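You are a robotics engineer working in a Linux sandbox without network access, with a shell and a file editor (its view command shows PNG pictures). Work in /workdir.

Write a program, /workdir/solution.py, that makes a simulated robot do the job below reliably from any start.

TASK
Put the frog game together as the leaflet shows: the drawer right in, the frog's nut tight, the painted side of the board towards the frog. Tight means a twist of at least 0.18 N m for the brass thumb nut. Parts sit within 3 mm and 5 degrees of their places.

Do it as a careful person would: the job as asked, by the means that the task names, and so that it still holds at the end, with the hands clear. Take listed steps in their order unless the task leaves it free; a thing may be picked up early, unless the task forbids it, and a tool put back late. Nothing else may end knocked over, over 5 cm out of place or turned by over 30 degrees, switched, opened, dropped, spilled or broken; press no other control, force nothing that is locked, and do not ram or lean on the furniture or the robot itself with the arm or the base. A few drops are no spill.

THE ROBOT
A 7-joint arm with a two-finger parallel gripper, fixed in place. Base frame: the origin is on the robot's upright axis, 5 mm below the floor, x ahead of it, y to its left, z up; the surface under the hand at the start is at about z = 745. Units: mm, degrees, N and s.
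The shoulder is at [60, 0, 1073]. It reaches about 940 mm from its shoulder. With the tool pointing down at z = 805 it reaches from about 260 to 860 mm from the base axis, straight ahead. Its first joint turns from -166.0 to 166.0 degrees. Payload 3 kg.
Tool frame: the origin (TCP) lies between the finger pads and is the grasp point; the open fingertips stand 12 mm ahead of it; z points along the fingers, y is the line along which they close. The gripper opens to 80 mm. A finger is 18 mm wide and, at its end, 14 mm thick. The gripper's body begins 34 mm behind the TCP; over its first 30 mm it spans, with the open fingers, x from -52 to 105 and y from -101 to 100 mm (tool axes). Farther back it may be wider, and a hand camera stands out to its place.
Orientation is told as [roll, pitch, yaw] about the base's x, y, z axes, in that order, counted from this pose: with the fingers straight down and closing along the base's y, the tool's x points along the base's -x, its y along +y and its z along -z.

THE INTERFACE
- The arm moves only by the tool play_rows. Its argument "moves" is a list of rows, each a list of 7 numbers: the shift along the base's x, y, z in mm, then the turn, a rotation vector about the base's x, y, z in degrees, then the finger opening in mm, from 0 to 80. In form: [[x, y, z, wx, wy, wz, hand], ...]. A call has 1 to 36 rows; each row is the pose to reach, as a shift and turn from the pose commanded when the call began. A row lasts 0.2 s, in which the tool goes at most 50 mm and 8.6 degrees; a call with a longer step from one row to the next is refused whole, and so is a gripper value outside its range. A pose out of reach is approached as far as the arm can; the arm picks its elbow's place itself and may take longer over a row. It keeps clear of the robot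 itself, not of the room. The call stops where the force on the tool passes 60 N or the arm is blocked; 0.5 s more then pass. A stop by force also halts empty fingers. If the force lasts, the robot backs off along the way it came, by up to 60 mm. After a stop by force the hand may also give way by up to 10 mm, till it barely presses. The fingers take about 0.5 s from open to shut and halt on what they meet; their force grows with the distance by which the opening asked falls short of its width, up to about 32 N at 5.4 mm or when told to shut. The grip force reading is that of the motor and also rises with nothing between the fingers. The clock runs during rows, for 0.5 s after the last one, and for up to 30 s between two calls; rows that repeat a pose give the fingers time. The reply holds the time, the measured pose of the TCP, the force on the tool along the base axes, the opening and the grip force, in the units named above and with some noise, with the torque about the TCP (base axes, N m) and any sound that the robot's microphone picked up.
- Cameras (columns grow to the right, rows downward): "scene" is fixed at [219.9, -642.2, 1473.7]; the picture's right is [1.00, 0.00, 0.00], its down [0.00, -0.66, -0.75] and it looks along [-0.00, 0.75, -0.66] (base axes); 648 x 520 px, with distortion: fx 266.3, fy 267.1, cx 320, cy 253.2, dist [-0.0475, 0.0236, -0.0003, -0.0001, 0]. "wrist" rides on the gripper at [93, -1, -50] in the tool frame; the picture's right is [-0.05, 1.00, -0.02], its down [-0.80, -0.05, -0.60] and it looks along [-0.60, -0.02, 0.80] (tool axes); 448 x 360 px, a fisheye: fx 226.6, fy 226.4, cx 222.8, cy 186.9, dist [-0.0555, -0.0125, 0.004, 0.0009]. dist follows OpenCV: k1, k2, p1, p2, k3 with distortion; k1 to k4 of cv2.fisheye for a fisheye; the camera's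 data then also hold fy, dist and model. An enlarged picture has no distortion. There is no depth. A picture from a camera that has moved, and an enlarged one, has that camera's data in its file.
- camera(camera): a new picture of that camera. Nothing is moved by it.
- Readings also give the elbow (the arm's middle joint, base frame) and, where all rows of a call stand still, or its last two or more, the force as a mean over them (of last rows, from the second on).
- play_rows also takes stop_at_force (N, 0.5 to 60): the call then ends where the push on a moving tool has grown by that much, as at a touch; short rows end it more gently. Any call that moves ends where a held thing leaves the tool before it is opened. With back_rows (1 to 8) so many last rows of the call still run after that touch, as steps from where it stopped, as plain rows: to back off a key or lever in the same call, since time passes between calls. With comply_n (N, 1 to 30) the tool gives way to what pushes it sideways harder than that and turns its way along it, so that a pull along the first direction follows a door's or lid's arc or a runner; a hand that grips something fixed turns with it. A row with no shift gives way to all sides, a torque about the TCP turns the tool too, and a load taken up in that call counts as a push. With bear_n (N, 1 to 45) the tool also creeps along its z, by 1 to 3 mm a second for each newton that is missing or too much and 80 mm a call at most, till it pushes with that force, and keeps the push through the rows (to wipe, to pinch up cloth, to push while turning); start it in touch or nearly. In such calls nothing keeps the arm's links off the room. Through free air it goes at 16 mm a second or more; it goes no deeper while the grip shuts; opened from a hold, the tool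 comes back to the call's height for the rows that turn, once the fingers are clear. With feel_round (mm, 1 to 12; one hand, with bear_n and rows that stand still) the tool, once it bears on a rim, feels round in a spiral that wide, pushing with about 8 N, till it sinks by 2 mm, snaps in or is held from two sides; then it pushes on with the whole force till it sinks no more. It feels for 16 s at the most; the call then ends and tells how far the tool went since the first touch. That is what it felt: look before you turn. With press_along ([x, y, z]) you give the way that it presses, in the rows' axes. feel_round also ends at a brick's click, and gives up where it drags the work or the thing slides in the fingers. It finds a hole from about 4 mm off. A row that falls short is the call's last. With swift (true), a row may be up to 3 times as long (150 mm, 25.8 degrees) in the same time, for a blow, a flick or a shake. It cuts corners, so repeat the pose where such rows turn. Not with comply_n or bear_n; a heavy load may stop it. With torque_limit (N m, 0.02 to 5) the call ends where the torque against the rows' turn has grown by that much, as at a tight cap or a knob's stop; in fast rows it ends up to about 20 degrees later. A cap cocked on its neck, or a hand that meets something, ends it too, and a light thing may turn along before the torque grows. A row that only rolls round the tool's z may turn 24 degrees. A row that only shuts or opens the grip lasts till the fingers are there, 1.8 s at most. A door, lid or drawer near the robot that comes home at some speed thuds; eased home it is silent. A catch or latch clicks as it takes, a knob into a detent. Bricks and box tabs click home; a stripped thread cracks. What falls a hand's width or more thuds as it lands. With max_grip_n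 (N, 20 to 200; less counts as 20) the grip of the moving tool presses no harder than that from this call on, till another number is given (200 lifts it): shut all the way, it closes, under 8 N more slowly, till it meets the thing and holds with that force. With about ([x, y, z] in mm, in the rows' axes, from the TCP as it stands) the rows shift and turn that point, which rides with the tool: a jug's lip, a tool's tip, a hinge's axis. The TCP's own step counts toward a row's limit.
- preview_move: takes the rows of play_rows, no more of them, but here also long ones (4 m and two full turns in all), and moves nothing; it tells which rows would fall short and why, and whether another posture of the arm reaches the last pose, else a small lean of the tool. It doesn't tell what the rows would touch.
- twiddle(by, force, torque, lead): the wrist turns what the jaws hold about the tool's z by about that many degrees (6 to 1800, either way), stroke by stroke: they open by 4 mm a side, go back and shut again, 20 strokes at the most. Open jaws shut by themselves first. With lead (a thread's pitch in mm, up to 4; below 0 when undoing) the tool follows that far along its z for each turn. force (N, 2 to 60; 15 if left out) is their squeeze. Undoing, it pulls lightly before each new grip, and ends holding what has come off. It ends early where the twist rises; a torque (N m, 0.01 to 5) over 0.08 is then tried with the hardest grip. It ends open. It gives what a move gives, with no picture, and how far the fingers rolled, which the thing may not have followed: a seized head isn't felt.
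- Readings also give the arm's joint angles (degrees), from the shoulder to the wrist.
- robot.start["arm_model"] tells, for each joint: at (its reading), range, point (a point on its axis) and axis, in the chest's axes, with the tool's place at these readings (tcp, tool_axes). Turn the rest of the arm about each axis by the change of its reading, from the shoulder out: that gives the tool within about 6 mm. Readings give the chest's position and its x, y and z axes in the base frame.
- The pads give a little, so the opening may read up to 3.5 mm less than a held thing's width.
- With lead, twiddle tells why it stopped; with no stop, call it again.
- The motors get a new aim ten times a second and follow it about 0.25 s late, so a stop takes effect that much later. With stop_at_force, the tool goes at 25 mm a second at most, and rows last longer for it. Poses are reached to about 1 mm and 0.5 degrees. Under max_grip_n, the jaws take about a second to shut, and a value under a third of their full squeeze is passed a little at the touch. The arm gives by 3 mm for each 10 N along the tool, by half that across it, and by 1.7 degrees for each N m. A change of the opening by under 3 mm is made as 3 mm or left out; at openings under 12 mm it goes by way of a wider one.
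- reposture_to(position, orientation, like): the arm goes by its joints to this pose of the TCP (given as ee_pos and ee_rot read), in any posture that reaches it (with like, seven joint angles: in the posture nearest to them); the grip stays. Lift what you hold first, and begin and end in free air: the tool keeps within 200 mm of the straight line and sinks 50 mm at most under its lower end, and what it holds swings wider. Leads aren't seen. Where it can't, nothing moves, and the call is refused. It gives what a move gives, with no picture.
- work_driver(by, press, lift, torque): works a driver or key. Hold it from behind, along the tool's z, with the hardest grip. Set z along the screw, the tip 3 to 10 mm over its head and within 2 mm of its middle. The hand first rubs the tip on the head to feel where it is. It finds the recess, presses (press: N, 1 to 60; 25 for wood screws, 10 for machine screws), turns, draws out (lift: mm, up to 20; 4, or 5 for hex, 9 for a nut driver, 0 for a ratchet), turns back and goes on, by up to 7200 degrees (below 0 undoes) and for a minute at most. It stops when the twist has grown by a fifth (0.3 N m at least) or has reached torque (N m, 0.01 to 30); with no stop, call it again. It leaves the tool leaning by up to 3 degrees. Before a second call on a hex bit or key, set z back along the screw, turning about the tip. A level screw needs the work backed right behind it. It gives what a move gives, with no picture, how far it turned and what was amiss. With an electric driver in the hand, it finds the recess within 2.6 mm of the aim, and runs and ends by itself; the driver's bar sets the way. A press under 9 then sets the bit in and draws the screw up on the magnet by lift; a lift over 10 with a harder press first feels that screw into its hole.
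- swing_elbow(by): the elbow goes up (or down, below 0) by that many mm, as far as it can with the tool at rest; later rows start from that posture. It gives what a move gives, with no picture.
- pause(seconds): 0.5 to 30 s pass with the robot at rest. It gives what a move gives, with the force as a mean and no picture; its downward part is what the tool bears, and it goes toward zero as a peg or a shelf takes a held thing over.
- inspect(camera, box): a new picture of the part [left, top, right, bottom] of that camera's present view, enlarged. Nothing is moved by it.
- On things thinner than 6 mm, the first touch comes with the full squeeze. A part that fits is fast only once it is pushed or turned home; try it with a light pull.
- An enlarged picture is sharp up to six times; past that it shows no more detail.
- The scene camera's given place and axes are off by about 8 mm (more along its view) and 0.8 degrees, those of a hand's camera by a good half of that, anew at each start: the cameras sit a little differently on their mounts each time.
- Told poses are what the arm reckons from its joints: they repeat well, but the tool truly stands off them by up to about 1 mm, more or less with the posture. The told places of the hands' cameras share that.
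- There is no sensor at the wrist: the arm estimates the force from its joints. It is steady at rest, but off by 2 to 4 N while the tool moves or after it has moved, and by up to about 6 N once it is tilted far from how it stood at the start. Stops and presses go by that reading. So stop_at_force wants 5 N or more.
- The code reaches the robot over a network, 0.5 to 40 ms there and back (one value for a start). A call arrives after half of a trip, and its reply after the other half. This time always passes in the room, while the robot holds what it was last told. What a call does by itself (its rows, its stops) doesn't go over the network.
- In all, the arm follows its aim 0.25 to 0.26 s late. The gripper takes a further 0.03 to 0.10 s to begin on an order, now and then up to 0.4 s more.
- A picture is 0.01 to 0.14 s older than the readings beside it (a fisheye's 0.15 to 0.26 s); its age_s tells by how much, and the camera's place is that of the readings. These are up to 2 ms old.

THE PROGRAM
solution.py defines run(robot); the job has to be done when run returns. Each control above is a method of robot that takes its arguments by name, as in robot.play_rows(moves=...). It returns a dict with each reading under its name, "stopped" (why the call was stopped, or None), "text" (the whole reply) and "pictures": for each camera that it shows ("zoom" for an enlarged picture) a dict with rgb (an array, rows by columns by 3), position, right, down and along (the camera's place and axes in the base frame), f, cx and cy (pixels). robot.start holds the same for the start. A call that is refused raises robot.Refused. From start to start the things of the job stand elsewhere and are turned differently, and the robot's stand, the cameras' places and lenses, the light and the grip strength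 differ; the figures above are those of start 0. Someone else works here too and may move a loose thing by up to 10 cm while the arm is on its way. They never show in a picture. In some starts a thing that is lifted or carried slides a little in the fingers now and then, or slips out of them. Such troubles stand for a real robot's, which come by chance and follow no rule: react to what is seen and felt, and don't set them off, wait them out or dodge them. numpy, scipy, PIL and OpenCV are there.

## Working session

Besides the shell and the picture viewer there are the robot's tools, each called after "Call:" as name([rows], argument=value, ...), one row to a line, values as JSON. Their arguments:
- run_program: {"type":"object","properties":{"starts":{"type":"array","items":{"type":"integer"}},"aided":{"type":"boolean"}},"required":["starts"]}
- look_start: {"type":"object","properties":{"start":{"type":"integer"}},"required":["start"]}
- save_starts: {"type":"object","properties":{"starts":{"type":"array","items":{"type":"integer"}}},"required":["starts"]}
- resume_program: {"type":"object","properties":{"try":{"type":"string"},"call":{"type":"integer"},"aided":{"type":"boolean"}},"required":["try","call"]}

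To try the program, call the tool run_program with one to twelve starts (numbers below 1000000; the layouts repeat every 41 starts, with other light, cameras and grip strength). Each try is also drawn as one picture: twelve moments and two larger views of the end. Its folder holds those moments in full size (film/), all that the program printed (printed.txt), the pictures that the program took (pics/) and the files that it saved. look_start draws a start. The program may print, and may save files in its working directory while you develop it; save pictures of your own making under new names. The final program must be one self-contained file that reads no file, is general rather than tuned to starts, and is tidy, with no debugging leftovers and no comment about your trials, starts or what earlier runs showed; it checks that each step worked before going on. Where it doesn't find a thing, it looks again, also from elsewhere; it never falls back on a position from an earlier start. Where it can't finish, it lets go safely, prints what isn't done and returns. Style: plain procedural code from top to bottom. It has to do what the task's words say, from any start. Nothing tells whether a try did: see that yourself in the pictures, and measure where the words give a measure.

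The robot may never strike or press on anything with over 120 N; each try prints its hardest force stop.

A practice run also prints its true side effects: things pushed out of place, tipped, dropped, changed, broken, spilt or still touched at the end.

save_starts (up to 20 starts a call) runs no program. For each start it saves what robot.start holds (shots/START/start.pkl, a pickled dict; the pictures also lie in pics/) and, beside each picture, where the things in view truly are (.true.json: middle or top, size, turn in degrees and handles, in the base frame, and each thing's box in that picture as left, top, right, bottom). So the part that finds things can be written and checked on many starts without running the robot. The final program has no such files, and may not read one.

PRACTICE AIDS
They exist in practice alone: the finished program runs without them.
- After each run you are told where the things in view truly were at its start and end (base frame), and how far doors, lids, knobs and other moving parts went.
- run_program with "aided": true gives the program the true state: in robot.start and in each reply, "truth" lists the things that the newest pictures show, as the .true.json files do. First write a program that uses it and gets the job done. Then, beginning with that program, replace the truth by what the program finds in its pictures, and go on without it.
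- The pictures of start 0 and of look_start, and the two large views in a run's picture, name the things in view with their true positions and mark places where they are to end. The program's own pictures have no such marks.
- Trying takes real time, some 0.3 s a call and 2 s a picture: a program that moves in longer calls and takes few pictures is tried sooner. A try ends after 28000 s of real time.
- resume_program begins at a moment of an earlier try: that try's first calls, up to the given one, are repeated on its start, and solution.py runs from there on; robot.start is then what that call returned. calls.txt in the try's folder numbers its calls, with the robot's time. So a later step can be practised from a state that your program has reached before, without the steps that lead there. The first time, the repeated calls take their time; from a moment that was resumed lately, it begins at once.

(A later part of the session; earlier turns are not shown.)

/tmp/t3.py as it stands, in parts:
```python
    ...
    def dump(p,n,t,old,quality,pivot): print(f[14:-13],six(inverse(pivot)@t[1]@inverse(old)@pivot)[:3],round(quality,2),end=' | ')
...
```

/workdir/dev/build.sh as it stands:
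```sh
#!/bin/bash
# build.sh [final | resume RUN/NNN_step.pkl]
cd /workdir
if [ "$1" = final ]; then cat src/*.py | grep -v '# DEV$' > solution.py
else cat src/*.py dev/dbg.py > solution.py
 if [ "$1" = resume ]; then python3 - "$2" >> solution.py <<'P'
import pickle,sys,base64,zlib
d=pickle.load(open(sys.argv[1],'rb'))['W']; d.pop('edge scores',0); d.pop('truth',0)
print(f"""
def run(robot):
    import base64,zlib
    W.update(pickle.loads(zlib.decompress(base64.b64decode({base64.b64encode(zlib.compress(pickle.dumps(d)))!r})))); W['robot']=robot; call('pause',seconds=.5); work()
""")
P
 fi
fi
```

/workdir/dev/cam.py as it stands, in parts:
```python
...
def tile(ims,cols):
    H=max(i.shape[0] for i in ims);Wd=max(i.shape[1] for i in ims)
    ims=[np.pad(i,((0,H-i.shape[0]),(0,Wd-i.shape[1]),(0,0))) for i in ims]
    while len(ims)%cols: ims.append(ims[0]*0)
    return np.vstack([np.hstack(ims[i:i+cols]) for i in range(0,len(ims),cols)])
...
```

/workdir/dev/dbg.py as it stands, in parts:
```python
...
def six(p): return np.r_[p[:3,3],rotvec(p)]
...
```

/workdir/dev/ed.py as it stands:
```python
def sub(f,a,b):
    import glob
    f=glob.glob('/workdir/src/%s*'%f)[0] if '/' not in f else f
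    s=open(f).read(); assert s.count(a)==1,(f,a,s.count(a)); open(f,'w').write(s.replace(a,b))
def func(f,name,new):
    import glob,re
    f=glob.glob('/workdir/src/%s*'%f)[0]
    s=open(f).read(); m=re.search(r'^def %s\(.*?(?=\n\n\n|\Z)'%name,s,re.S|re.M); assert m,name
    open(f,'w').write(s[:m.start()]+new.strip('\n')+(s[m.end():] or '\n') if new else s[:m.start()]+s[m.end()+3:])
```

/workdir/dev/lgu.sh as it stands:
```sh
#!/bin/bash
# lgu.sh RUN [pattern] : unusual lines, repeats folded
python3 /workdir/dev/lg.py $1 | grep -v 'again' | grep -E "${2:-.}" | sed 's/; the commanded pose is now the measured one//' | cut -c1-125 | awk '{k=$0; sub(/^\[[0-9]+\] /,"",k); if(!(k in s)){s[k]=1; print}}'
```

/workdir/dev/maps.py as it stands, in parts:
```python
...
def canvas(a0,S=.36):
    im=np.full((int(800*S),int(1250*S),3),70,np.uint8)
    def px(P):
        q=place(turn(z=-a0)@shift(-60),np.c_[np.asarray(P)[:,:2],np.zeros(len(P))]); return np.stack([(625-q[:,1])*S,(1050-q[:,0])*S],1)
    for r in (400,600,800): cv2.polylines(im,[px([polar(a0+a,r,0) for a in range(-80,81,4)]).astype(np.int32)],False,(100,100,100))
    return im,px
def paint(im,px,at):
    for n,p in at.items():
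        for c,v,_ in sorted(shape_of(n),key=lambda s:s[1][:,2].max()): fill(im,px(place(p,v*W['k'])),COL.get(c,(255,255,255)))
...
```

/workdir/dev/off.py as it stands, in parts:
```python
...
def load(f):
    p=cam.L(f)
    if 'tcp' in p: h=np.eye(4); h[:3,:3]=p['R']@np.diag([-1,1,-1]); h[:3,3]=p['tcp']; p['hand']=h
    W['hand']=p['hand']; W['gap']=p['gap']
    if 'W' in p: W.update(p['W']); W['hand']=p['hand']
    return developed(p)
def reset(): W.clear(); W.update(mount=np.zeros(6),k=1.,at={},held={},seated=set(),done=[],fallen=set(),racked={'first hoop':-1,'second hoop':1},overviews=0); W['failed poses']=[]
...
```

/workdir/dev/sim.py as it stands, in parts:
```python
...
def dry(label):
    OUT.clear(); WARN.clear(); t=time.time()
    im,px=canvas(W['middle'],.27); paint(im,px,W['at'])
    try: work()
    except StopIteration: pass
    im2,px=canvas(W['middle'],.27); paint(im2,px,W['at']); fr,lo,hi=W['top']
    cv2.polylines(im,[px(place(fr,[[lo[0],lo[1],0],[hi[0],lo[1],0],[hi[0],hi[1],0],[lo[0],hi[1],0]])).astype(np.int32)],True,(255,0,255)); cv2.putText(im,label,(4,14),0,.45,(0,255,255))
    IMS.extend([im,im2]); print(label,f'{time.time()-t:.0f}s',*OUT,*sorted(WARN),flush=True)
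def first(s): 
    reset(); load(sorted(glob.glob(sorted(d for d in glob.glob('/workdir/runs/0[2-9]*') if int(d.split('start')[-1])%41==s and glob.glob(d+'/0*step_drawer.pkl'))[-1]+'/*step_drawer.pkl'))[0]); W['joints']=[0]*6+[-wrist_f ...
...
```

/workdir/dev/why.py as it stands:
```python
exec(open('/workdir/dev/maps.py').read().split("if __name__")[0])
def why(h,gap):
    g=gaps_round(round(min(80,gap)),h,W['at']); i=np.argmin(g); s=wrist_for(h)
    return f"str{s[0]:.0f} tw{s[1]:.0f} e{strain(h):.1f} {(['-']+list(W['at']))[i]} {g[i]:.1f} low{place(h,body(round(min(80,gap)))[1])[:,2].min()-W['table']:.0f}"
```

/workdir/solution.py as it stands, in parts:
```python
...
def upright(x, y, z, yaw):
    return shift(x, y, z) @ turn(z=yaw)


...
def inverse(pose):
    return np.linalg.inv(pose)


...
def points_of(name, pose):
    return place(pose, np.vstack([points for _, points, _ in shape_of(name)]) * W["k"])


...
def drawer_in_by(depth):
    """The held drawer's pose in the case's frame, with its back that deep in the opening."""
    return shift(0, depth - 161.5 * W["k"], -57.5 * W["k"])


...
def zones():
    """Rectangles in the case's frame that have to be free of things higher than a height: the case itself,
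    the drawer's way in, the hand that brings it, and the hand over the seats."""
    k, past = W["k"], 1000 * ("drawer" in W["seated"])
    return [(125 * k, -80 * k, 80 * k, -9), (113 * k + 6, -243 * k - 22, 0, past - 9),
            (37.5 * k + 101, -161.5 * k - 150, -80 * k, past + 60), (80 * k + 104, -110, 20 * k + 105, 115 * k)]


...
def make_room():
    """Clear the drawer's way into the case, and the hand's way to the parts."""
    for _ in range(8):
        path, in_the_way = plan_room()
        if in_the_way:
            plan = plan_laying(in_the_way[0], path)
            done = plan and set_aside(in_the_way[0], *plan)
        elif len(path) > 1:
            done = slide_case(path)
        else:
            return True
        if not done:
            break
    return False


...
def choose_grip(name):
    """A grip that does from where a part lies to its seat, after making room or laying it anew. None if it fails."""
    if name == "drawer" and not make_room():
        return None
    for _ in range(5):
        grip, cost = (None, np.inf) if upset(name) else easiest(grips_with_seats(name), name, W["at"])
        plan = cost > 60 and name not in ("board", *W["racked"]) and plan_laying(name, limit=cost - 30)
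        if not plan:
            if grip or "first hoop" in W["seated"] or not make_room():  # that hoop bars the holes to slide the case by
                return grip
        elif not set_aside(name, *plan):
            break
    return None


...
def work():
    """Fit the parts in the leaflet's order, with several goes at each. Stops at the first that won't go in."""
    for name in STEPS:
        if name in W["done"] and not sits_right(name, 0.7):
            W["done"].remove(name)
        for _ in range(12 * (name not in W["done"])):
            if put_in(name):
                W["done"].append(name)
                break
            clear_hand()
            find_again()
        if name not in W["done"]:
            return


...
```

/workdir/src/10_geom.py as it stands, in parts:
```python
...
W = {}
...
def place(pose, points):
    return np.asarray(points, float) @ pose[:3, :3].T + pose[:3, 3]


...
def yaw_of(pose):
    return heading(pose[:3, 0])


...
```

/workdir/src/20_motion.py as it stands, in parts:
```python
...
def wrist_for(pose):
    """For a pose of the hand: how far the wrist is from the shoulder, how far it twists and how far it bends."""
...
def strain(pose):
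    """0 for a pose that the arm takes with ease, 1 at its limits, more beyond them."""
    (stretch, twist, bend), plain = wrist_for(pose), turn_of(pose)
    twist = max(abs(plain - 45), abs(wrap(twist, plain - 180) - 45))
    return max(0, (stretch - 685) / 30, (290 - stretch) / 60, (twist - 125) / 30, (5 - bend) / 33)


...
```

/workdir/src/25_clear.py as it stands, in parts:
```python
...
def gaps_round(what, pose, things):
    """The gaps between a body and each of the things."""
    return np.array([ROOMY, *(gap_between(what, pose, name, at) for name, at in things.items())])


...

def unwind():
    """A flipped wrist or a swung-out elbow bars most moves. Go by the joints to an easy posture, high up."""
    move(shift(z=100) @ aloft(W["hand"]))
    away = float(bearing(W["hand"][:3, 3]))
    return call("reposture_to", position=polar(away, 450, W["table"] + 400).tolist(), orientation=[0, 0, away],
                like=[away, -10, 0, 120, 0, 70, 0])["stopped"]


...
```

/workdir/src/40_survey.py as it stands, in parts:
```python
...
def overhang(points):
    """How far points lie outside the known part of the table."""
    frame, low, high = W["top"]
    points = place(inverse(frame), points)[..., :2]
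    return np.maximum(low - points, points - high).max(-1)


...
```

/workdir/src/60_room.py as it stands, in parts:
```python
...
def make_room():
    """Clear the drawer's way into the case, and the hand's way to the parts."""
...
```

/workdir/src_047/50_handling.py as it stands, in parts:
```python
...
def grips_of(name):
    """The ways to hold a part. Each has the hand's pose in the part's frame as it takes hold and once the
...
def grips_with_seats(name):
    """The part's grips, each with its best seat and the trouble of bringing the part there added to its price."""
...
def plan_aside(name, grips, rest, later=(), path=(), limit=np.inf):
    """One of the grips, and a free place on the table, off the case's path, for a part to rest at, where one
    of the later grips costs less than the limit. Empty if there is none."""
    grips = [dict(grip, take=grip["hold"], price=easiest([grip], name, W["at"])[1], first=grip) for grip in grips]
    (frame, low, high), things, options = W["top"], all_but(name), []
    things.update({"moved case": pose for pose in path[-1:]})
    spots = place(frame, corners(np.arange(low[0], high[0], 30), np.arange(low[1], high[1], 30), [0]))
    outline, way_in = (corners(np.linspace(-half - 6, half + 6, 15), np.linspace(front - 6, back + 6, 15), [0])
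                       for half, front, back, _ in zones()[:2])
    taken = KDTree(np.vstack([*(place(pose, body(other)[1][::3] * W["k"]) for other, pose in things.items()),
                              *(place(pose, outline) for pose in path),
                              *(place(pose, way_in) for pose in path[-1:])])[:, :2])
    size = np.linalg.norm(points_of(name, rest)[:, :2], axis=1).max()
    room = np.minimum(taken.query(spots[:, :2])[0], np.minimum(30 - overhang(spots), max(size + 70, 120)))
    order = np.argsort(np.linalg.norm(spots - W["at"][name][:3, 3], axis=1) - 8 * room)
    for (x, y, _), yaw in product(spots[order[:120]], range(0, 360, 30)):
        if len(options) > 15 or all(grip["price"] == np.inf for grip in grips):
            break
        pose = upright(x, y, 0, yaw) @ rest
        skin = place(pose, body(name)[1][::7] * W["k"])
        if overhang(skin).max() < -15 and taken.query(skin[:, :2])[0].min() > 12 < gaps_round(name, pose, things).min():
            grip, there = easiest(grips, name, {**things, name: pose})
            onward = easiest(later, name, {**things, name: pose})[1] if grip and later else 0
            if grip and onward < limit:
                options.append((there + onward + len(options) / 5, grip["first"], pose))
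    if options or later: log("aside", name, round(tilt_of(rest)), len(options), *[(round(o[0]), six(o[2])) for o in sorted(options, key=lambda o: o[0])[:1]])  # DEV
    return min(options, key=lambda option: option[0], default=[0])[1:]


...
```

```bash
cd /workdir && (seq 0 40 | OMP_NUM_THREADS=1 timeout 550 xargs -n 7 -P 2 python3 dev/sim.py 2>&1 | sort -n | sed -E 's/ [0-9]+s / /; s/\(0:16\)//g' | cut -c1-140)
```

```text
0 aside-wheel drawer:2 frog:1 nut:7 wheel:2 first:9 second:8 board:3
1 aside-drawer drawer:1 frog:1 nut:8 aside-wheel LOOSE wheel:3 first:9 second:9 board:2
2 slide7 aside-drawer(0:5) drawer:17 frog:1 nut:6 wheel:2 first:11 second:10 board:2
3 slide10 drawer:1 frog:1 nut:9 wheel:4 first:16 second:14 board:2
4 slide16 drawer:8 frog:2 nut:6 wheel:3 first:13 second:12 board:3
5 slide20 drawer:8 frog:1 nut:6 wheel:12 first:10 second:9 board:11
6 slide9 drawer:1 frog:2 nut:6 wheel:5 first:11 second:9 board:29 !pick_up:8-board
7 aside-wheel drawer:1 aside-frog frog:1 nut:6 wheel:1 first:10 second:9 board:19
8 slide6 aside-drawer(0:0) drawer:inf aside-drawer(0:0) drawer:inf aside-drawer(0:0) drawer:inf aside-drawer(0:0) drawer:inf aside-drawer(0:
9 aside-wheel slide19 drawer:11 frog:2 nut:7 wheel:2 first:9 second:8 board:2
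10 aside-frog slide9 drawer:16 frog:1 nut:7 wheel:11 first:10 second:9 board:2
11 slide6 drawer:8 frog:3 nut:6 wheel:3 first:12 second:13 board:2
12 slide15 aside-drawer drawer:6 frog:2 nut:6 wheel:1 first:11 second:10 board:10
13 slide15 drawer:1 frog:1 nut:7 wheel:2 first:9 second:8 board:3
14 slide16 drawer:1 frog:1 nut:7 wheel:2 first:9 second:8 board:2
15 drawer:1 frog:1 nut:7 wheel:1 first:12 second:10 board:2
16 slide10 drawer:7 frog:1 nut:7 wheel:3 first:11 second:8 board:13
17 aside-wheel slide7 drawer:15 frog:2 nut:6 wheel:1 first:10 second:12 board:2
18 slide6 drawer:1 frog:2 nut:6 wheel:3 first:12 second:10 board:2
19 drawer:8 frog:1 nut:6 wheel:10 first:11 second:10 board:3
20 aside-wheel drawer:7 frog:2 nut:7 wheel:3 first:9 second:8 board:2
21 slide8 drawer:12 frog:1 nut:7 wheel:11 first:19 second:19 board:2
22 slide21 drawer:1 frog:1 nut:7 wheel:1 first:10 second:9 board:6
23 drawer:8 frog:1 nut:7 wheel:4 first:9 second:7 board:2
24 aside-wheel slide7 drawer:2 frog:1 nut:7 wheel:2 first:18 second:19 board:7
25 slide24 slide19 drawer:5 frog:1 nut:6 wheel:4 first:10 second:8 board:3
26 slide13 drawer:8 frog:1 nut:8 wheel:2 first:22 second:18 board:2
27 aside-wheel drawer:5 frog:1 nut:11 wheel:1 first:12 second:11 board:4
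28 slide13 drawer:1 frog:1 nut:6 wheel:1 first:12 second:11 board:3
29 aside-frog slide37 drawer:9 frog:2 nut:6 wheel:2 first:13 second:12 board:2
30 slide18 drawer:2 frog:1 nut:7 wheel:3 first:9 second:8 board:2
31 aside-frog drawer:2 frog:1 nut:6 wheel:1 first:14 second:12 board:2
32 slide13 aside-drawer drawer:8 frog:1 nut:6 aside-wheel wheel:2 first:12 second:11 board:2
33 slide6 drawer:10 frog:1 nut:8 wheel:22 first:9 second:7 board:5
34 slide15 drawer:1 frog:1 nut:7 wheel:1 first:13 second:11 board:5
35 slide15 drawer:7 frog:2 nut:7 wheel:5 first:9 second:8 board:6
36 aside-frog slide7 drawer:7 frog:1 nut:6 wheel:2 first:10 second:9 board:2
37 slide20 drawer:1 frog:1 nut:7 wheel:22 first:16 second:16 board:2
38 slide17 drawer:7 frog:1 nut:6 wheel:2 first:10 second:8 board:2
39 slide28 slide3 drawer:7 frog:1 nut:6 wheel:4 first:10 second:8 board:2
40 slide35 drawer:1 frog:2 nut:6 wheel:1 first:16 second:20 board:12
```

```bash
cd /workdir && cat > /tmp/t.py <<'E'
import sys; sys.argv=['x']
__name__='x'
exec(open('/workdir/dev/sim.py').read())
for s in (8,2):
    first(s); im,px=canvas(W['middle'],.45); paint(im,px,W['at']); make_room(); im2,px=canvas(W['middle'],.45); paint(im2,px,W['at']); fr,lo,hi=W['top']
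    cv2.polylines(im2,[px(place(fr,[[lo[0],lo[1],0],[hi[0],lo[1],0],[hi[0],hi[1],0],[lo[0],hi[1],0]])).astype(np.int32)],True,(255,0,255)); IMS.extend([im,im2])
    print(s,lo,hi,six(W['at']['drawer']),six(W['at']['case']))
    for g in grips_with_seats('drawer'):
        h=W['at']['drawer']@g['take']
        if s==8: print(six(g['take']).round(),round(g['price'],1), round(strain(h),2), np.round(wrist_for(h)), gaps_round(22,h,W['at']).min().round(1))
cam.W('/tmp/a.png',cam.tile(IMS,2))
E
python3 /tmp/t.py
```

```text
8 [-458.2    0. ] [419.44 467.51] [ 246.34  597.09  732.17   -0.      0.   -128.57] [468.38 395.83 805.54   0.     0.   -13.54]
[-40. -15.  30. -19. -19. -89.] inf 0 [580. 108.  34.] -11.2
[-40. -15.  30.  -9.  -9. -90.] inf 0 [580.  88.  32.] 6.0
[-40. -15.  30.   0.   0. -90.] inf 0 [589.  69.  36.] 7.3
[-40. -15.  30.   9.   9. -90.] inf 0 [607.  55.  45.] 7.3
[-40. -15.  30.  19.  19. -89.] inf 0 [628.  47.  56.] 5.9
[-40. -15.  30.  19. -19.  89.] 14.5 1.77 [ 628. -133.   56.] 6.3
[-40. -15.  30.   9.  -9.  90.] 3.8 1.49 [ 607. -125.   45.] 7.3
[-40. -15.  30.   0.   0.  90.] 0.3 1.04 [ 589. -111.   36.] 7.3
[-40. -15.  30.  -9.   9.  90.] 8.3 1.04 [580. -92.  32.] 7.3
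[-40. -15.  30. -19.  19.  89.] inf 1.04 [580. -72.  34.] 5.6
[ 40. -15.  30. -19. -19. -89.] inf 0 [516. 118.  28.] -11.2
[ 40. -15.  30.  -9.  -9. -90.] inf 0 [508.  90.  23.] 6.0
[ 40. -15.  30.   0.   0. -90.] inf 0 [517.  66.  27.] 7.3
[ 40. -15.  30.   9.   9. -90.] inf 0 [537.  49.  37.] 7.3
[ 40. -15.  30.  19.  19. -89.] inf 0 [562.  40.  49.] 5.9
[ 40. -15.  30.  19. -19.  89.] 13.1 2.0 [562. 220.  49.] 6.3
[ 40. -15.  30.   9.  -9.  90.] 1.3 1.69 [ 537. -131.   37.] 7.3
[ 40. -15.  30.   0.   0.  90.] 0.3 1.13 [ 517. -114.   27.] 7.3
[ 40. -15.  30.  -9.   9.  90.] 8.3 1.13 [508. -90.  23.] 7.3
[ 40. -15.  30. -19.  19.  89.] inf 1.13 [516. -62.  28.] 5.6
2 [-426.89    0.  ] [551.49 445.18] [ 395.81  757.6   734.82   -0.      0.   -143.58] [468.44 444.94 803.22   0.     0.   -65.2 ]
```

View /tmp/a.png

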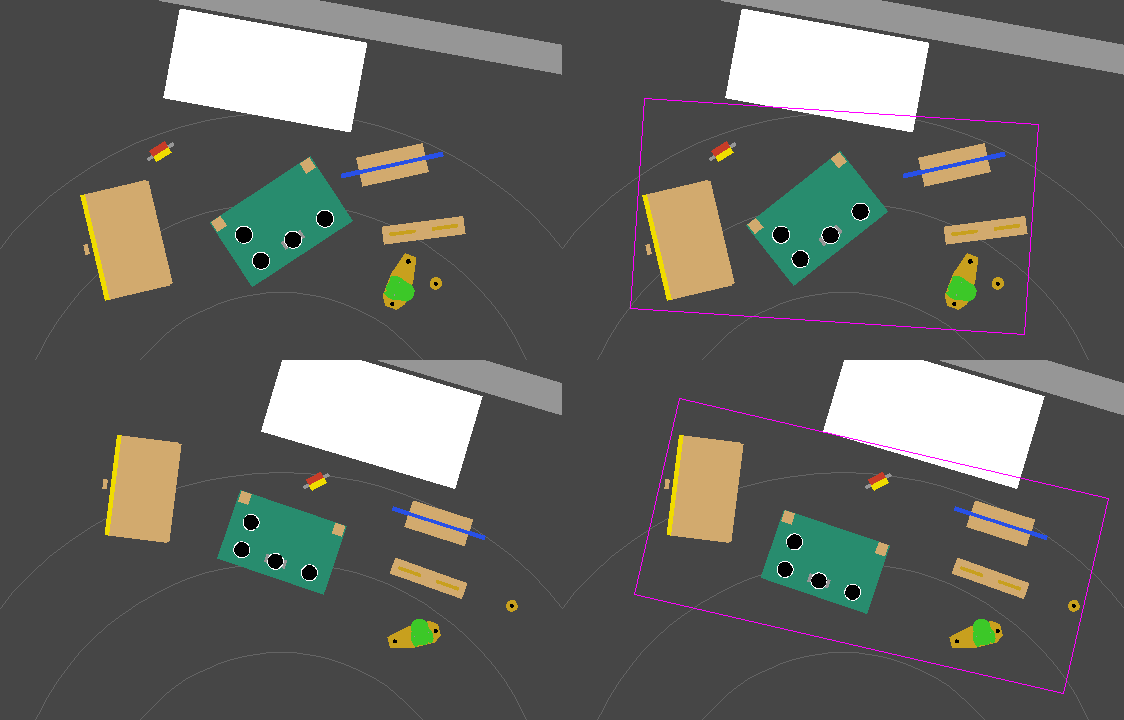

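```bash
cd /workdir && cat > /tmp/e.py <<'E'
exec(open('/workdir/dev/ed.py').read())
sub('50','''        if overhang(skin).max() < -15 and taken.query(skin[:, :2])[0].min() > 12 < gaps_round(name, pose, things).min():
''','''        on_table = overhang(skin).max() < (25 if name == "drawer" else -15)  # a big thing's corner may jut out
        if on_table and taken.query(skin[:, :2])[0].min() > 12 < gaps_round(name, pose, things).min():
''')
E
python3 /tmp/e.py; cat > dev/simall.py <<'E'
# simall.py PART : dry runs from every surveyed start of the recent runs; prints only the unusual ones
import sys; part=int(sys.argv[1]); __name__='x'
exec(open('/workdir/dev/sim.py').read())
import io,contextlib
ds=[d for d in sorted(glob.glob('/workdir/runs/0[34]*')) if glob.glob(d+'/0*step_drawer.pkl') and d>'/workdir/runs/033']
for d in ds[part::2]:
    reset(); load(sorted(glob.glob(d+'/0*step_drawer.pkl'))[0]); W['seated']=set()
    b=io.StringIO()
    with contextlib.redirect_stdout(b): dry(d[14:]+'/'+str(int(d.split('start')[-1])%41))
    IMS.clear(); print(b.getvalue().strip()[:170],flush=True)
E
(OMP_NUM_THREADS=1 python3 dev/simall.py 0 > /tmp/s0.txt 2>&1 & OMP_NUM_THREADS=1 python3 dev/simall.py 1 > /tmp/s1.txt 2>&1; wait); cat /tmp/s0.txt /tmp/s1.txt | wc -l; grep -hE "inf|!|AMISS|Error|\(0:[0-9]\)|:[3-9][0-9]|:[0-9]{3}" /tmp/s0.txt /tmp/s1.txt
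```

```text
56
034_start68/27 25s aside-wheel(0:16) drawer:5 frog:1 aside-nut(0:16) LOOSE nut:6 wheel:1 first:inf first:inf first:inf first:inf first:inf AMISS
037_start88/6 10s slide9 drawer:1 frog:2 nut:6 wheel:5 first:10 second:9 board:29 !pick_up:8-board
044_start129/6 11s slide9 drawer:1 frog:2 nut:6 wheel:5 first:11 second:9 board:29 !pick_up:8-board
```

```bash
cd /workdir && cat > /tmp/t.py <<'E'
exec(open('/workdir/dev/off.py').read())
for d in ('034_start68','043_start109','048_start150'):
    reset(); load(sorted(glob.glob('runs/'+d+'/0*step_drawer.pkl'))[0]); print(d,six(W['at']['drilled']),six(W['at']['first hoop']))
E
python3 /tmp/t.py; dev/build.sh resume runs/048_start155/187_step_frog.pkl
```

```text
034_start68 [754.62 -66.92 729.17  -0.     0.    84.94] [ 747.05 -110.84  735.07   -0.      0.     83.86]
043_start109 [751.87 -67.56 729.48   0.    -0.    82.61] [ 745.77 -109.93  735.36   -0.     -0.     84.88]
048_start150 [751.41 -68.71 731.7   -0.     0.    82.56] [ 745.9  -112.49  737.57    0.      0.     83.04]
```

Call:
resume_program(try="048_start155", call=187)

```text
start 155: the program ran to its end; ended at 1533 s after 548 calls; force stops 0; side effects: none; picture: runs/054_start155/film.png
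truly, at the start (base frame, mm): frog game case middle [561.0, 488.0, 801.0], turned 155.0 degrees; scoring drawer middle [275.0, 646.0, 765.0], turned 17.0 degrees; green frog middle [549.0, 291.0, 772.0], turned 146.0 degrees; paddle wheel middle [460.0, 758.0, 756.0], turned -109.0 degrees; painted back board middle [761.0, 326.0, 808.0], turned 143.0 degrees; brass hoop middle [661.0, 300.0, 781.0], turned 127.0 degrees; brass hoop middle [714.0, 230.0, 781.0], turned 127.0 degrees; brass thumb nut middle [583.0, 173.0, 750.0], turned -131.0 degrees
truly, at the end (base frame, mm): frog game case middle [466.0, 474.0, 801.0], turned -147.0 degrees; scoring drawer middle [459.0, 485.0, 774.0], turned -147.0 degrees; green frog middle [461.0, 453.0, 839.0], turned -147.0 degrees; paddle wheel middle [443.0, 511.0, 838.0], turned -147.0 degrees; painted back board middle [502.0, 419.0, 869.0], turned -147.0 degrees; brass hoop middle [377.0, 469.0, 831.0], turned -146.0 degrees; brass hoop middle [508.0, 554.0, 831.0], turned -147.0 degrees; brass thumb nut middle [426.0, 425.0, 821.0], turned 15.0 degrees; leaflet middle [794.0, 625.0, 872.0], turned -46.0 degrees
```

```bash
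cd /workdir && dev/build.sh final && cat > /tmp/t.py <<'E'
exec(open('/workdir/dev/off.py').read())
for d in ('034_start68','043_start109','048_start150'):
    reset(); load(sorted(glob.glob('runs/'+d+'/0*step_drawer.pkl'))[0]); n='first hoop'
    print(d,{k:six(v)[[0,1]].round().tolist() for k,v in W['at'].items() if k!='leaflet'}, W['at']['leaflet'][:2,3], yaw_of(W['at']['leaflet']))
    if d=='034_start68':
      for g in grips_of(n)[::3]:
        h=W['at'][n]@g['take']; gs=gaps_round(round(g['width']+16),h,W['at'])
        print('  ',six(g['take']).round(), round(strain(h),2), gs.min().round(1), (['-']+list(W['at']))[gs.argmin()])
E
python3 /tmp/t.py; dev/lgu.sh 054_start155 | cut -c1-130 | head -30
```

```text
034_start68 {'case': [695.0, 314.0], 'board': [885.0, 30.0], 'groove': [884.0, 30.0], 'drawer': [492.0, 595.0], 'frog': [583.0, 58.0], 'drilled': [755.0, -67.0], 'first hoop': [747.0, -111.0], 'second hoop': [757.0, -23.0], 'wheel': [464.0, 192.0], 'nut': [697.0, -98.0]} [ 723.86 -160.67] -96.69223080883657
   [  0.   0.  36. -28. -28. -87.] 0.63 -7.0 leaflet
   [  0.   0.  36.   0.   0. -90.] 0 -9.9 leaflet
   [  0.   0.  36.  28.  28. -87.] 2.19 -57.2 leaflet
   [ 0.  0. 36.  9. -9. 90.] 0.43 -54.9 leaflet
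   [  0.   0.  36. -19.  19.  89.] 0.54 -20.5 leaflet
   [ -1.   0.  63.   0. -12.   0.] 0 -41.7 leaflet
   [ 1.  0. 63.  0. 24.  0.] 0 -45.8 leaflet
   [  0.   0.  63.   0.   0. 180.] 0.23 -37.9 leaflet
043_start109 {'case': [695.0, 313.0], 'board': [884.0, 29.0], 'groove': [884.0, 28.0], 'drawer': [493.0, 594.0], 'frog': [584.0, 57.0], 'drilled': [752.0, -68.0], 'first hoop': [746.0, -110.0], 'second hoop': [756.0, -23.0], 'wheel': [465.0, 192.0], 'nut': [697.0, -100.0]} [870.16 339.27] -56.22223787328127
048_start150 {'case': [696.0, 312.0], 'board': [884.0, 26.0], 'groove': [884.0, 27.0], 'drawer': [493.0, 594.0], 'frog': [585.0, 56.0], 'drilled': [751.0, -69.0], 'first hoop': [746.0, -112.0], 'second hoop': [757.0, -25.0], 'wheel': [465.0, 191.0], 'nut': [697.0, -101.0]} [870.55 338.48] -56.34478249952362
== 054_start155
[196] 196_look_frog [-0.5 3.9 -0. -0. 0. 2.94] 0.13
[196] AMISS frog
[217] fallen frog 0.19
[226] lies frog [0.0 0.0 0.1 0.1 0.0 0.0 0.0 0.0 0.1 0.2 0.1] [770.6 497.7 798.3 -22.8 -176.2 16.02] 169.57
[226] aside frog 170 16 (188, ([312.4, 682.5, 798.3, -22.8, -176.2, 16.02]))
[239] grip frog 0.0 34.4 [-0.0 0.6 0.3 -0.0 -0.1 -0.28] BAD
[260] fallen frog 0.41
[270] lies frog [0.0 0.0 0.2 0.7 0.7 0.2 0.3 0.1 0.2 0.2 0.7] [742.2 508.9 775.0 -59.2 -128.1 81.03] 118.07
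[270] aside frog 24 16 (3, ([312.4, 682.5, 753.9, -18.8, 18.8, -88.56]))
[276] 276_look_frog [-0.4 -0.2 0.5 0.1 0.7 0.39] 0.47
[287] play_rows row 16: TOUCH [316.1 682.3 795.4] [1. 2. -0.5] gap 37.40 j -17.60 -40.30
[300] lies frog [0.7 0.0 0.0 0.0 0.0 0.3 0.1 0.1 0.1 0.1 0.7] [325.4 682.8 744.4 0. 0. -93.49] 0.00
[320] 320_held_frog [-0.1 0.2 0.0 0.0 -0.0 -4.67] 0.43
[327] lowered frog (0, 0) [-0.7 -0.5 2.9 -0.0 0.3 -0.21]
[335] sits frog 0.62 1.57 0.01 False
[350] play_rows row 7: the held thing left the tool ['heard: thud'] [556.7 245.6 912.4] [2.1 2. 0.2] gap 0.00 j -4.00 -70.60
[350] AMISS nut
[371] fallen nut 0.88
[381] lies nut [0.8 0.9 0.4 0.8] [667.2 222.7 758.6 155.9 89.2 1.52] 178.99
[381] aside nut 179 16 (136, ([569.6, 192.8, 758.6, 155.9, 89.2, 1.52]))
[410] lies nut [0.8 0.9 0.4 0.9] [570.8 192.6 758.6 -154.0 -93.0 0.01] 179.99
[410] aside nut 102 16 (17, ([569.6, 192.8, 761.7, 32.8, -122.6, -99.35]))
[440] lies nut [0.9 0.8 0.3 0.] [579.9 180.6 744.4 0. -0. 82.45] 0.00
[557] stance [27.4 27.4 -86.94] 4 7.54
[562] pushed -0.4 [0. 6. -0.3]
[566] 566_look_case [0.1 6.1 -0.2 -0. 0. -0.6] 0.88
[568] aside wheel 0 16 (74, ([400.5, 717.8, 757.0, 0., 0., 180.]))
[585] play_rows row 17: TOUCH [397.9 718.4 774.5] [1.9 2.7 2.5] gap 23.70 j -7.50 85.00
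[591] 591_look_wheel [0.4 4.3 0.0 0. -0. 0.26] 0.98
```

```bash
cd /workdir && cat > /tmp/t.py <<'E'
exec(open('/workdir/dev/off.py').read())
f=sorted(glob.glob('runs/048_start147/120_look_case.pkl'))[0]
d=pickle.load(open(f,'rb')); w=d['W']; W.update(w)
case=upright(248,471,w['at']['case'][2,3],-33); w['at']['case']=case
w['at']['drawer']=case@drawer_in_by(55); w['seated']={'drawer'}
print(six(w['at']['drawer']),w['done'],w['held'])
pickle.dump(d,open('/tmp/147.pkl','wb'))
E
python3 /tmp/t.py && dev/build.sh resume /tmp/147.pkl && sed -i 's/range(12 \* (name not in W\["done"\]))/range(3 * (name not in W["done"]))/; s/^STEPS = .*/STEPS = ["drawer"]/' solution.py
```

```text
[195.23 389.74 756.61   0.     0.   -33.  ] [] {}
```

Call:
resume_program(try="047_start147", call=132)

```text
start 147: the program ran to its end; ended at 440 s after 91 calls; force stops 0; side effects: none; picture: runs/055_start147/film.png
truly, at the start (base frame, mm): frog game case middle [209.0, 445.0, 802.0], turned -33.0 degrees; scoring drawer middle [39.0, 660.0, 767.0], turned -72.0 degrees; green frog middle [541.0, 383.0, 774.0], turned 152.0 degrees; paddle wheel middle [300.0, 560.0, 758.0], turned 8.0 degrees; painted back board middle [619.0, 515.0, 808.0], turned 120.0 degrees; brass hoop middle [377.0, 282.0, 782.0], turned -98.0 degrees; brass hoop middle [388.0, 366.0, 782.0], turned -98.0 degrees; brass thumb nut middle [519.0, 248.0, 753.0], turned -34.0 degrees
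truly, at the end (base frame, mm): frog game case middle [248.0, 471.0, 802.0], turned -33.0 degrees; scoring drawer middle [195.0, 388.0, 773.0], turned -33.0 degrees; green frog middle [541.0, 383.0, 774.0], turned 152.0 degrees; paddle wheel middle [348.0, 546.0, 758.0], turned -60.0 degrees; painted back board middle [619.0, 515.0, 808.0], turned 120.0 degrees; brass hoop middle [377.0, 282.0, 782.0], turned -98.0 degrees; brass hoop middle [388.0, 366.0, 782.0], turned -98.0 degrees; brass thumb nut middle [519.0, 248.0, 753.0], turned -34.0 degrees; grooved block middle [619.0, 515.0, 758.0], turned -60.0 degrees
```

```bash
cd /workdir && cat runs/055_start147/log.txt | sed -E 's/ +/ /g' | cut -c1-170 | head -40; dev/build.sh final
```

```text
[121] stance [ 15.69 -15.69 89. ] inf 10.28
[122] SHORT [9.97 2.23] [-76.6, 27.1, 137.5, 173.5, -67.1, 20.7, 66.6]
[127] 127_look_case [-0.05 -0.05 -0.11 -0. 0.01 0.13] 0.84
[130] AMISS drawer
[151] again [-0.52 -0.66 0.47 0.01 -0. 0.13] 0.87
[151] stance [ 15.69 -15.69 89. ] inf 10.28
[152] SHORT [9.52 3.15] [31.9, -43.1, 70.3, 173.8, 76.6, 26.9, -30.2]
[157] 157_look_case [ 0.51 0.67 -0.42 -0. 0. -0.11] 0.83
[160] AMISS drawer
[181] again [-0.44 -0.74 0.42 0. -0.01 0.23] 0.86
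[181] stance [ 15.69 -15.69 89. ] inf 10.28
[182] SHORT [19.77 5.31] [100.8, -29.4, -41.7, 173.7, -69.3, 21.8, 61.1]
[187] 187_look_case [ 0.38 0.89 -0.39 -0. 0.01 -0.24] 0.84
[190] AMISS drawer
[211] again [-0.42 -0.81 0.39 0. 0. 0.17] 0.89
```

```bash
cd /workdir && cat > /tmp/e.py <<'E'
exec(open('/workdir/dev/ed.py').read())
sub('60','''    return [(125 * k, -80 * k, 80 * k, -9), (113''','''    front = points_of("drawer", inverse(W["at"]["case"]) @ W["at"]["drawer"])[:, 1].min() if past else -80 * k
    return [(125 * k, front, 80 * k, -9), (113''')
sub('60','''    for _ in range(8):
        path, in_the_way''','''    if "first hoop" in W["seated"]:  # it bars the holes to slide the case by
        return False
    for _ in range(8):
        path, in_the_way''')
sub('70','''            if grip or "first hoop" in W["seated"] or not make_room():  # that hoop bars the holes to slide the case by
''','''            if grip or not make_room():
''')
sub('70','''        unwind()
        return False
''','''        unwind()
        make_room()
        return False
''')
E
python3 /tmp/e.py && dev/build.sh resume /tmp/147.pkl && sed -i 's/range(12 \* (name not in W\["done"\]))/range(3 * (name not in W["done"]))/; s/^STEPS = .*/STEPS = ["drawer"]/' solution.py
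```

```text
(no output)
```

Call:
resume_program(try="047_start147", call=132)

```text
start 147: the program ran to its end; ended at 378 s after 55 calls; force stops 0; side effects: none; picture: runs/056_start147/film.png
truly, at the start (base frame, mm): frog game case middle [209.0, 445.0, 802.0], turned -33.0 degrees; scoring drawer middle [39.0, 660.0, 767.0], turned -72.0 degrees; green frog middle [541.0, 383.0, 774.0], turned 152.0 degrees; paddle wheel middle [300.0, 560.0, 758.0], turned 8.0 degrees; painted back board middle [619.0, 515.0, 808.0], turned 120.0 degrees; brass hoop middle [377.0, 282.0, 782.0], turned -98.0 degrees; brass hoop middle [388.0, 366.0, 782.0], turned -98.0 degrees; brass thumb nut middle [519.0, 248.0, 753.0], turned -34.0 degrees
truly, at the end (base frame, mm): frog game case middle [200.0, 504.0, 802.0], turned -57.0 degrees; scoring drawer middle [189.0, 497.0, 776.0], turned -57.0 degrees; green frog middle [541.0, 383.0, 774.0], turned 152.0 degrees; paddle wheel middle [348.0, 546.0, 758.0], turned -60.0 degrees; painted back board middle [619.0, 515.0, 808.0], turned 120.0 degrees; brass hoop middle [377.0, 282.0, 782.0], turned -98.0 degrees; brass hoop middle [388.0, 366.0, 782.0], turned -98.0 degrees; brass thumb nut middle [519.0, 248.0, 753.0], turned -34.0 degrees; drilled block middle [382.0, 324.0, 755.0], turned 82.0 degrees; leaflet middle [339.0, 795.0, 887.0], turned -34.0 degrees
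```

```bash
cd /workdir && cat runs/056_start147/log.txt | sed -E 's/ +/ /g' | cut -c1-130 | head -30; dev/build.sh final
```

```text
[121] stance [ 15.69 -15.69 89. ] inf 10.28
[122] SHORT [9.73 2.26] [-76.8, 27.3, 137.8, 173.6, -66.8, 20.9, 66.3]
[127] 127_look_case [-0.07 0.08 -0.18 -0. 0.01 0.11] 0.83
[130] room 33.70 4.68 2362.56
[130] slide 6 180.00
[133] 133_look_case [ 0.17 -0.53 0.28 0. -0. 0.1 ] 0.95
[136] in holes 43.27
[137] slid None 42.10 [ 1.4 -7.5 6.6] [-0.25 -0.26 0.44]
[143] 143_look_case [-1.4 -0.43 0.19 0. -0. 0.04] 0.97
[143] room 4.71 4.71 4.71
[143] AMISS drawer
[164] again [-0.31 -0.52 0.35 0. 0.01 0.09] 0.86
[164] stance [ 10.99 -10.99 89.51] 4.13 8.08
[167] 167_look_case [ 0.24 1.19 -0.46 -0. 0. -0.19] 0.76
[169] pushed -2.30 [-6.8 -4. -0.8]
[173] 173_look_case [ 0.11 2.17 0.2 0. -0. 0.2 ] 0.90
[175] sits drawer 0.95 0.05 0.01 False
```

```bash
cd /workdir && dev/build.sh final && python3 -m py_compile solution.py && grep -nE "log\(|dump\(|DEV|pickle|open\(|joints\"\]" solution.py; awk 'length>120' solution.py; grep -n "^STEPS\|range(12 \*" solution.py; cp solution.py dev/final_057.py; (OMP_NUM_THREADS=1 python3 dev/sim.py 8 2 25 & OMP_NUM_THREADS=1 python3 dev/sim.py 24 32 1; wait) | cut -c1-150
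```

```text
453:            "gaudy": ramp(rich, 0.15, 0.27) * ramp(bright, 0.06, 0.14), "light": np.log(bright + 0.03),
1373:STEPS = ["drawer", "frog", "nut", "drawer", "wheel", "first hoop", "second hoop", "board", "drawer"]
1626:        for _ in range(12 * (name not in W["done"])):
8 10s slide6 aside-drawer(0:16) drawer:1 frog:1 nut:7 wheel:2 first:9 second:8 board:2
24 14s aside-wheel(0:16) slide7 drawer:2 frog:1 nut:7 wheel:2 first:18 second:19 board:7
2 9s slide7 aside-drawer(0:16) drawer:1 frog:1 nut:6 wheel:2 first:11 second:10 board:2
32 12s slide13 aside-drawer(0:16) drawer:8 frog:1 nut:6 aside-wheel(0:16) wheel:2 first:12 second:11 board:2
25 12s slide24 slide19 drawer:5 frog:1 nut:6 wheel:4 first:10 second:8 board:3
1 9s aside-drawer(0:16) drawer:1 frog:1 nut:8 aside-wheel(0:16) LOOSE wheel:3 first:9 second:9 board:2
```

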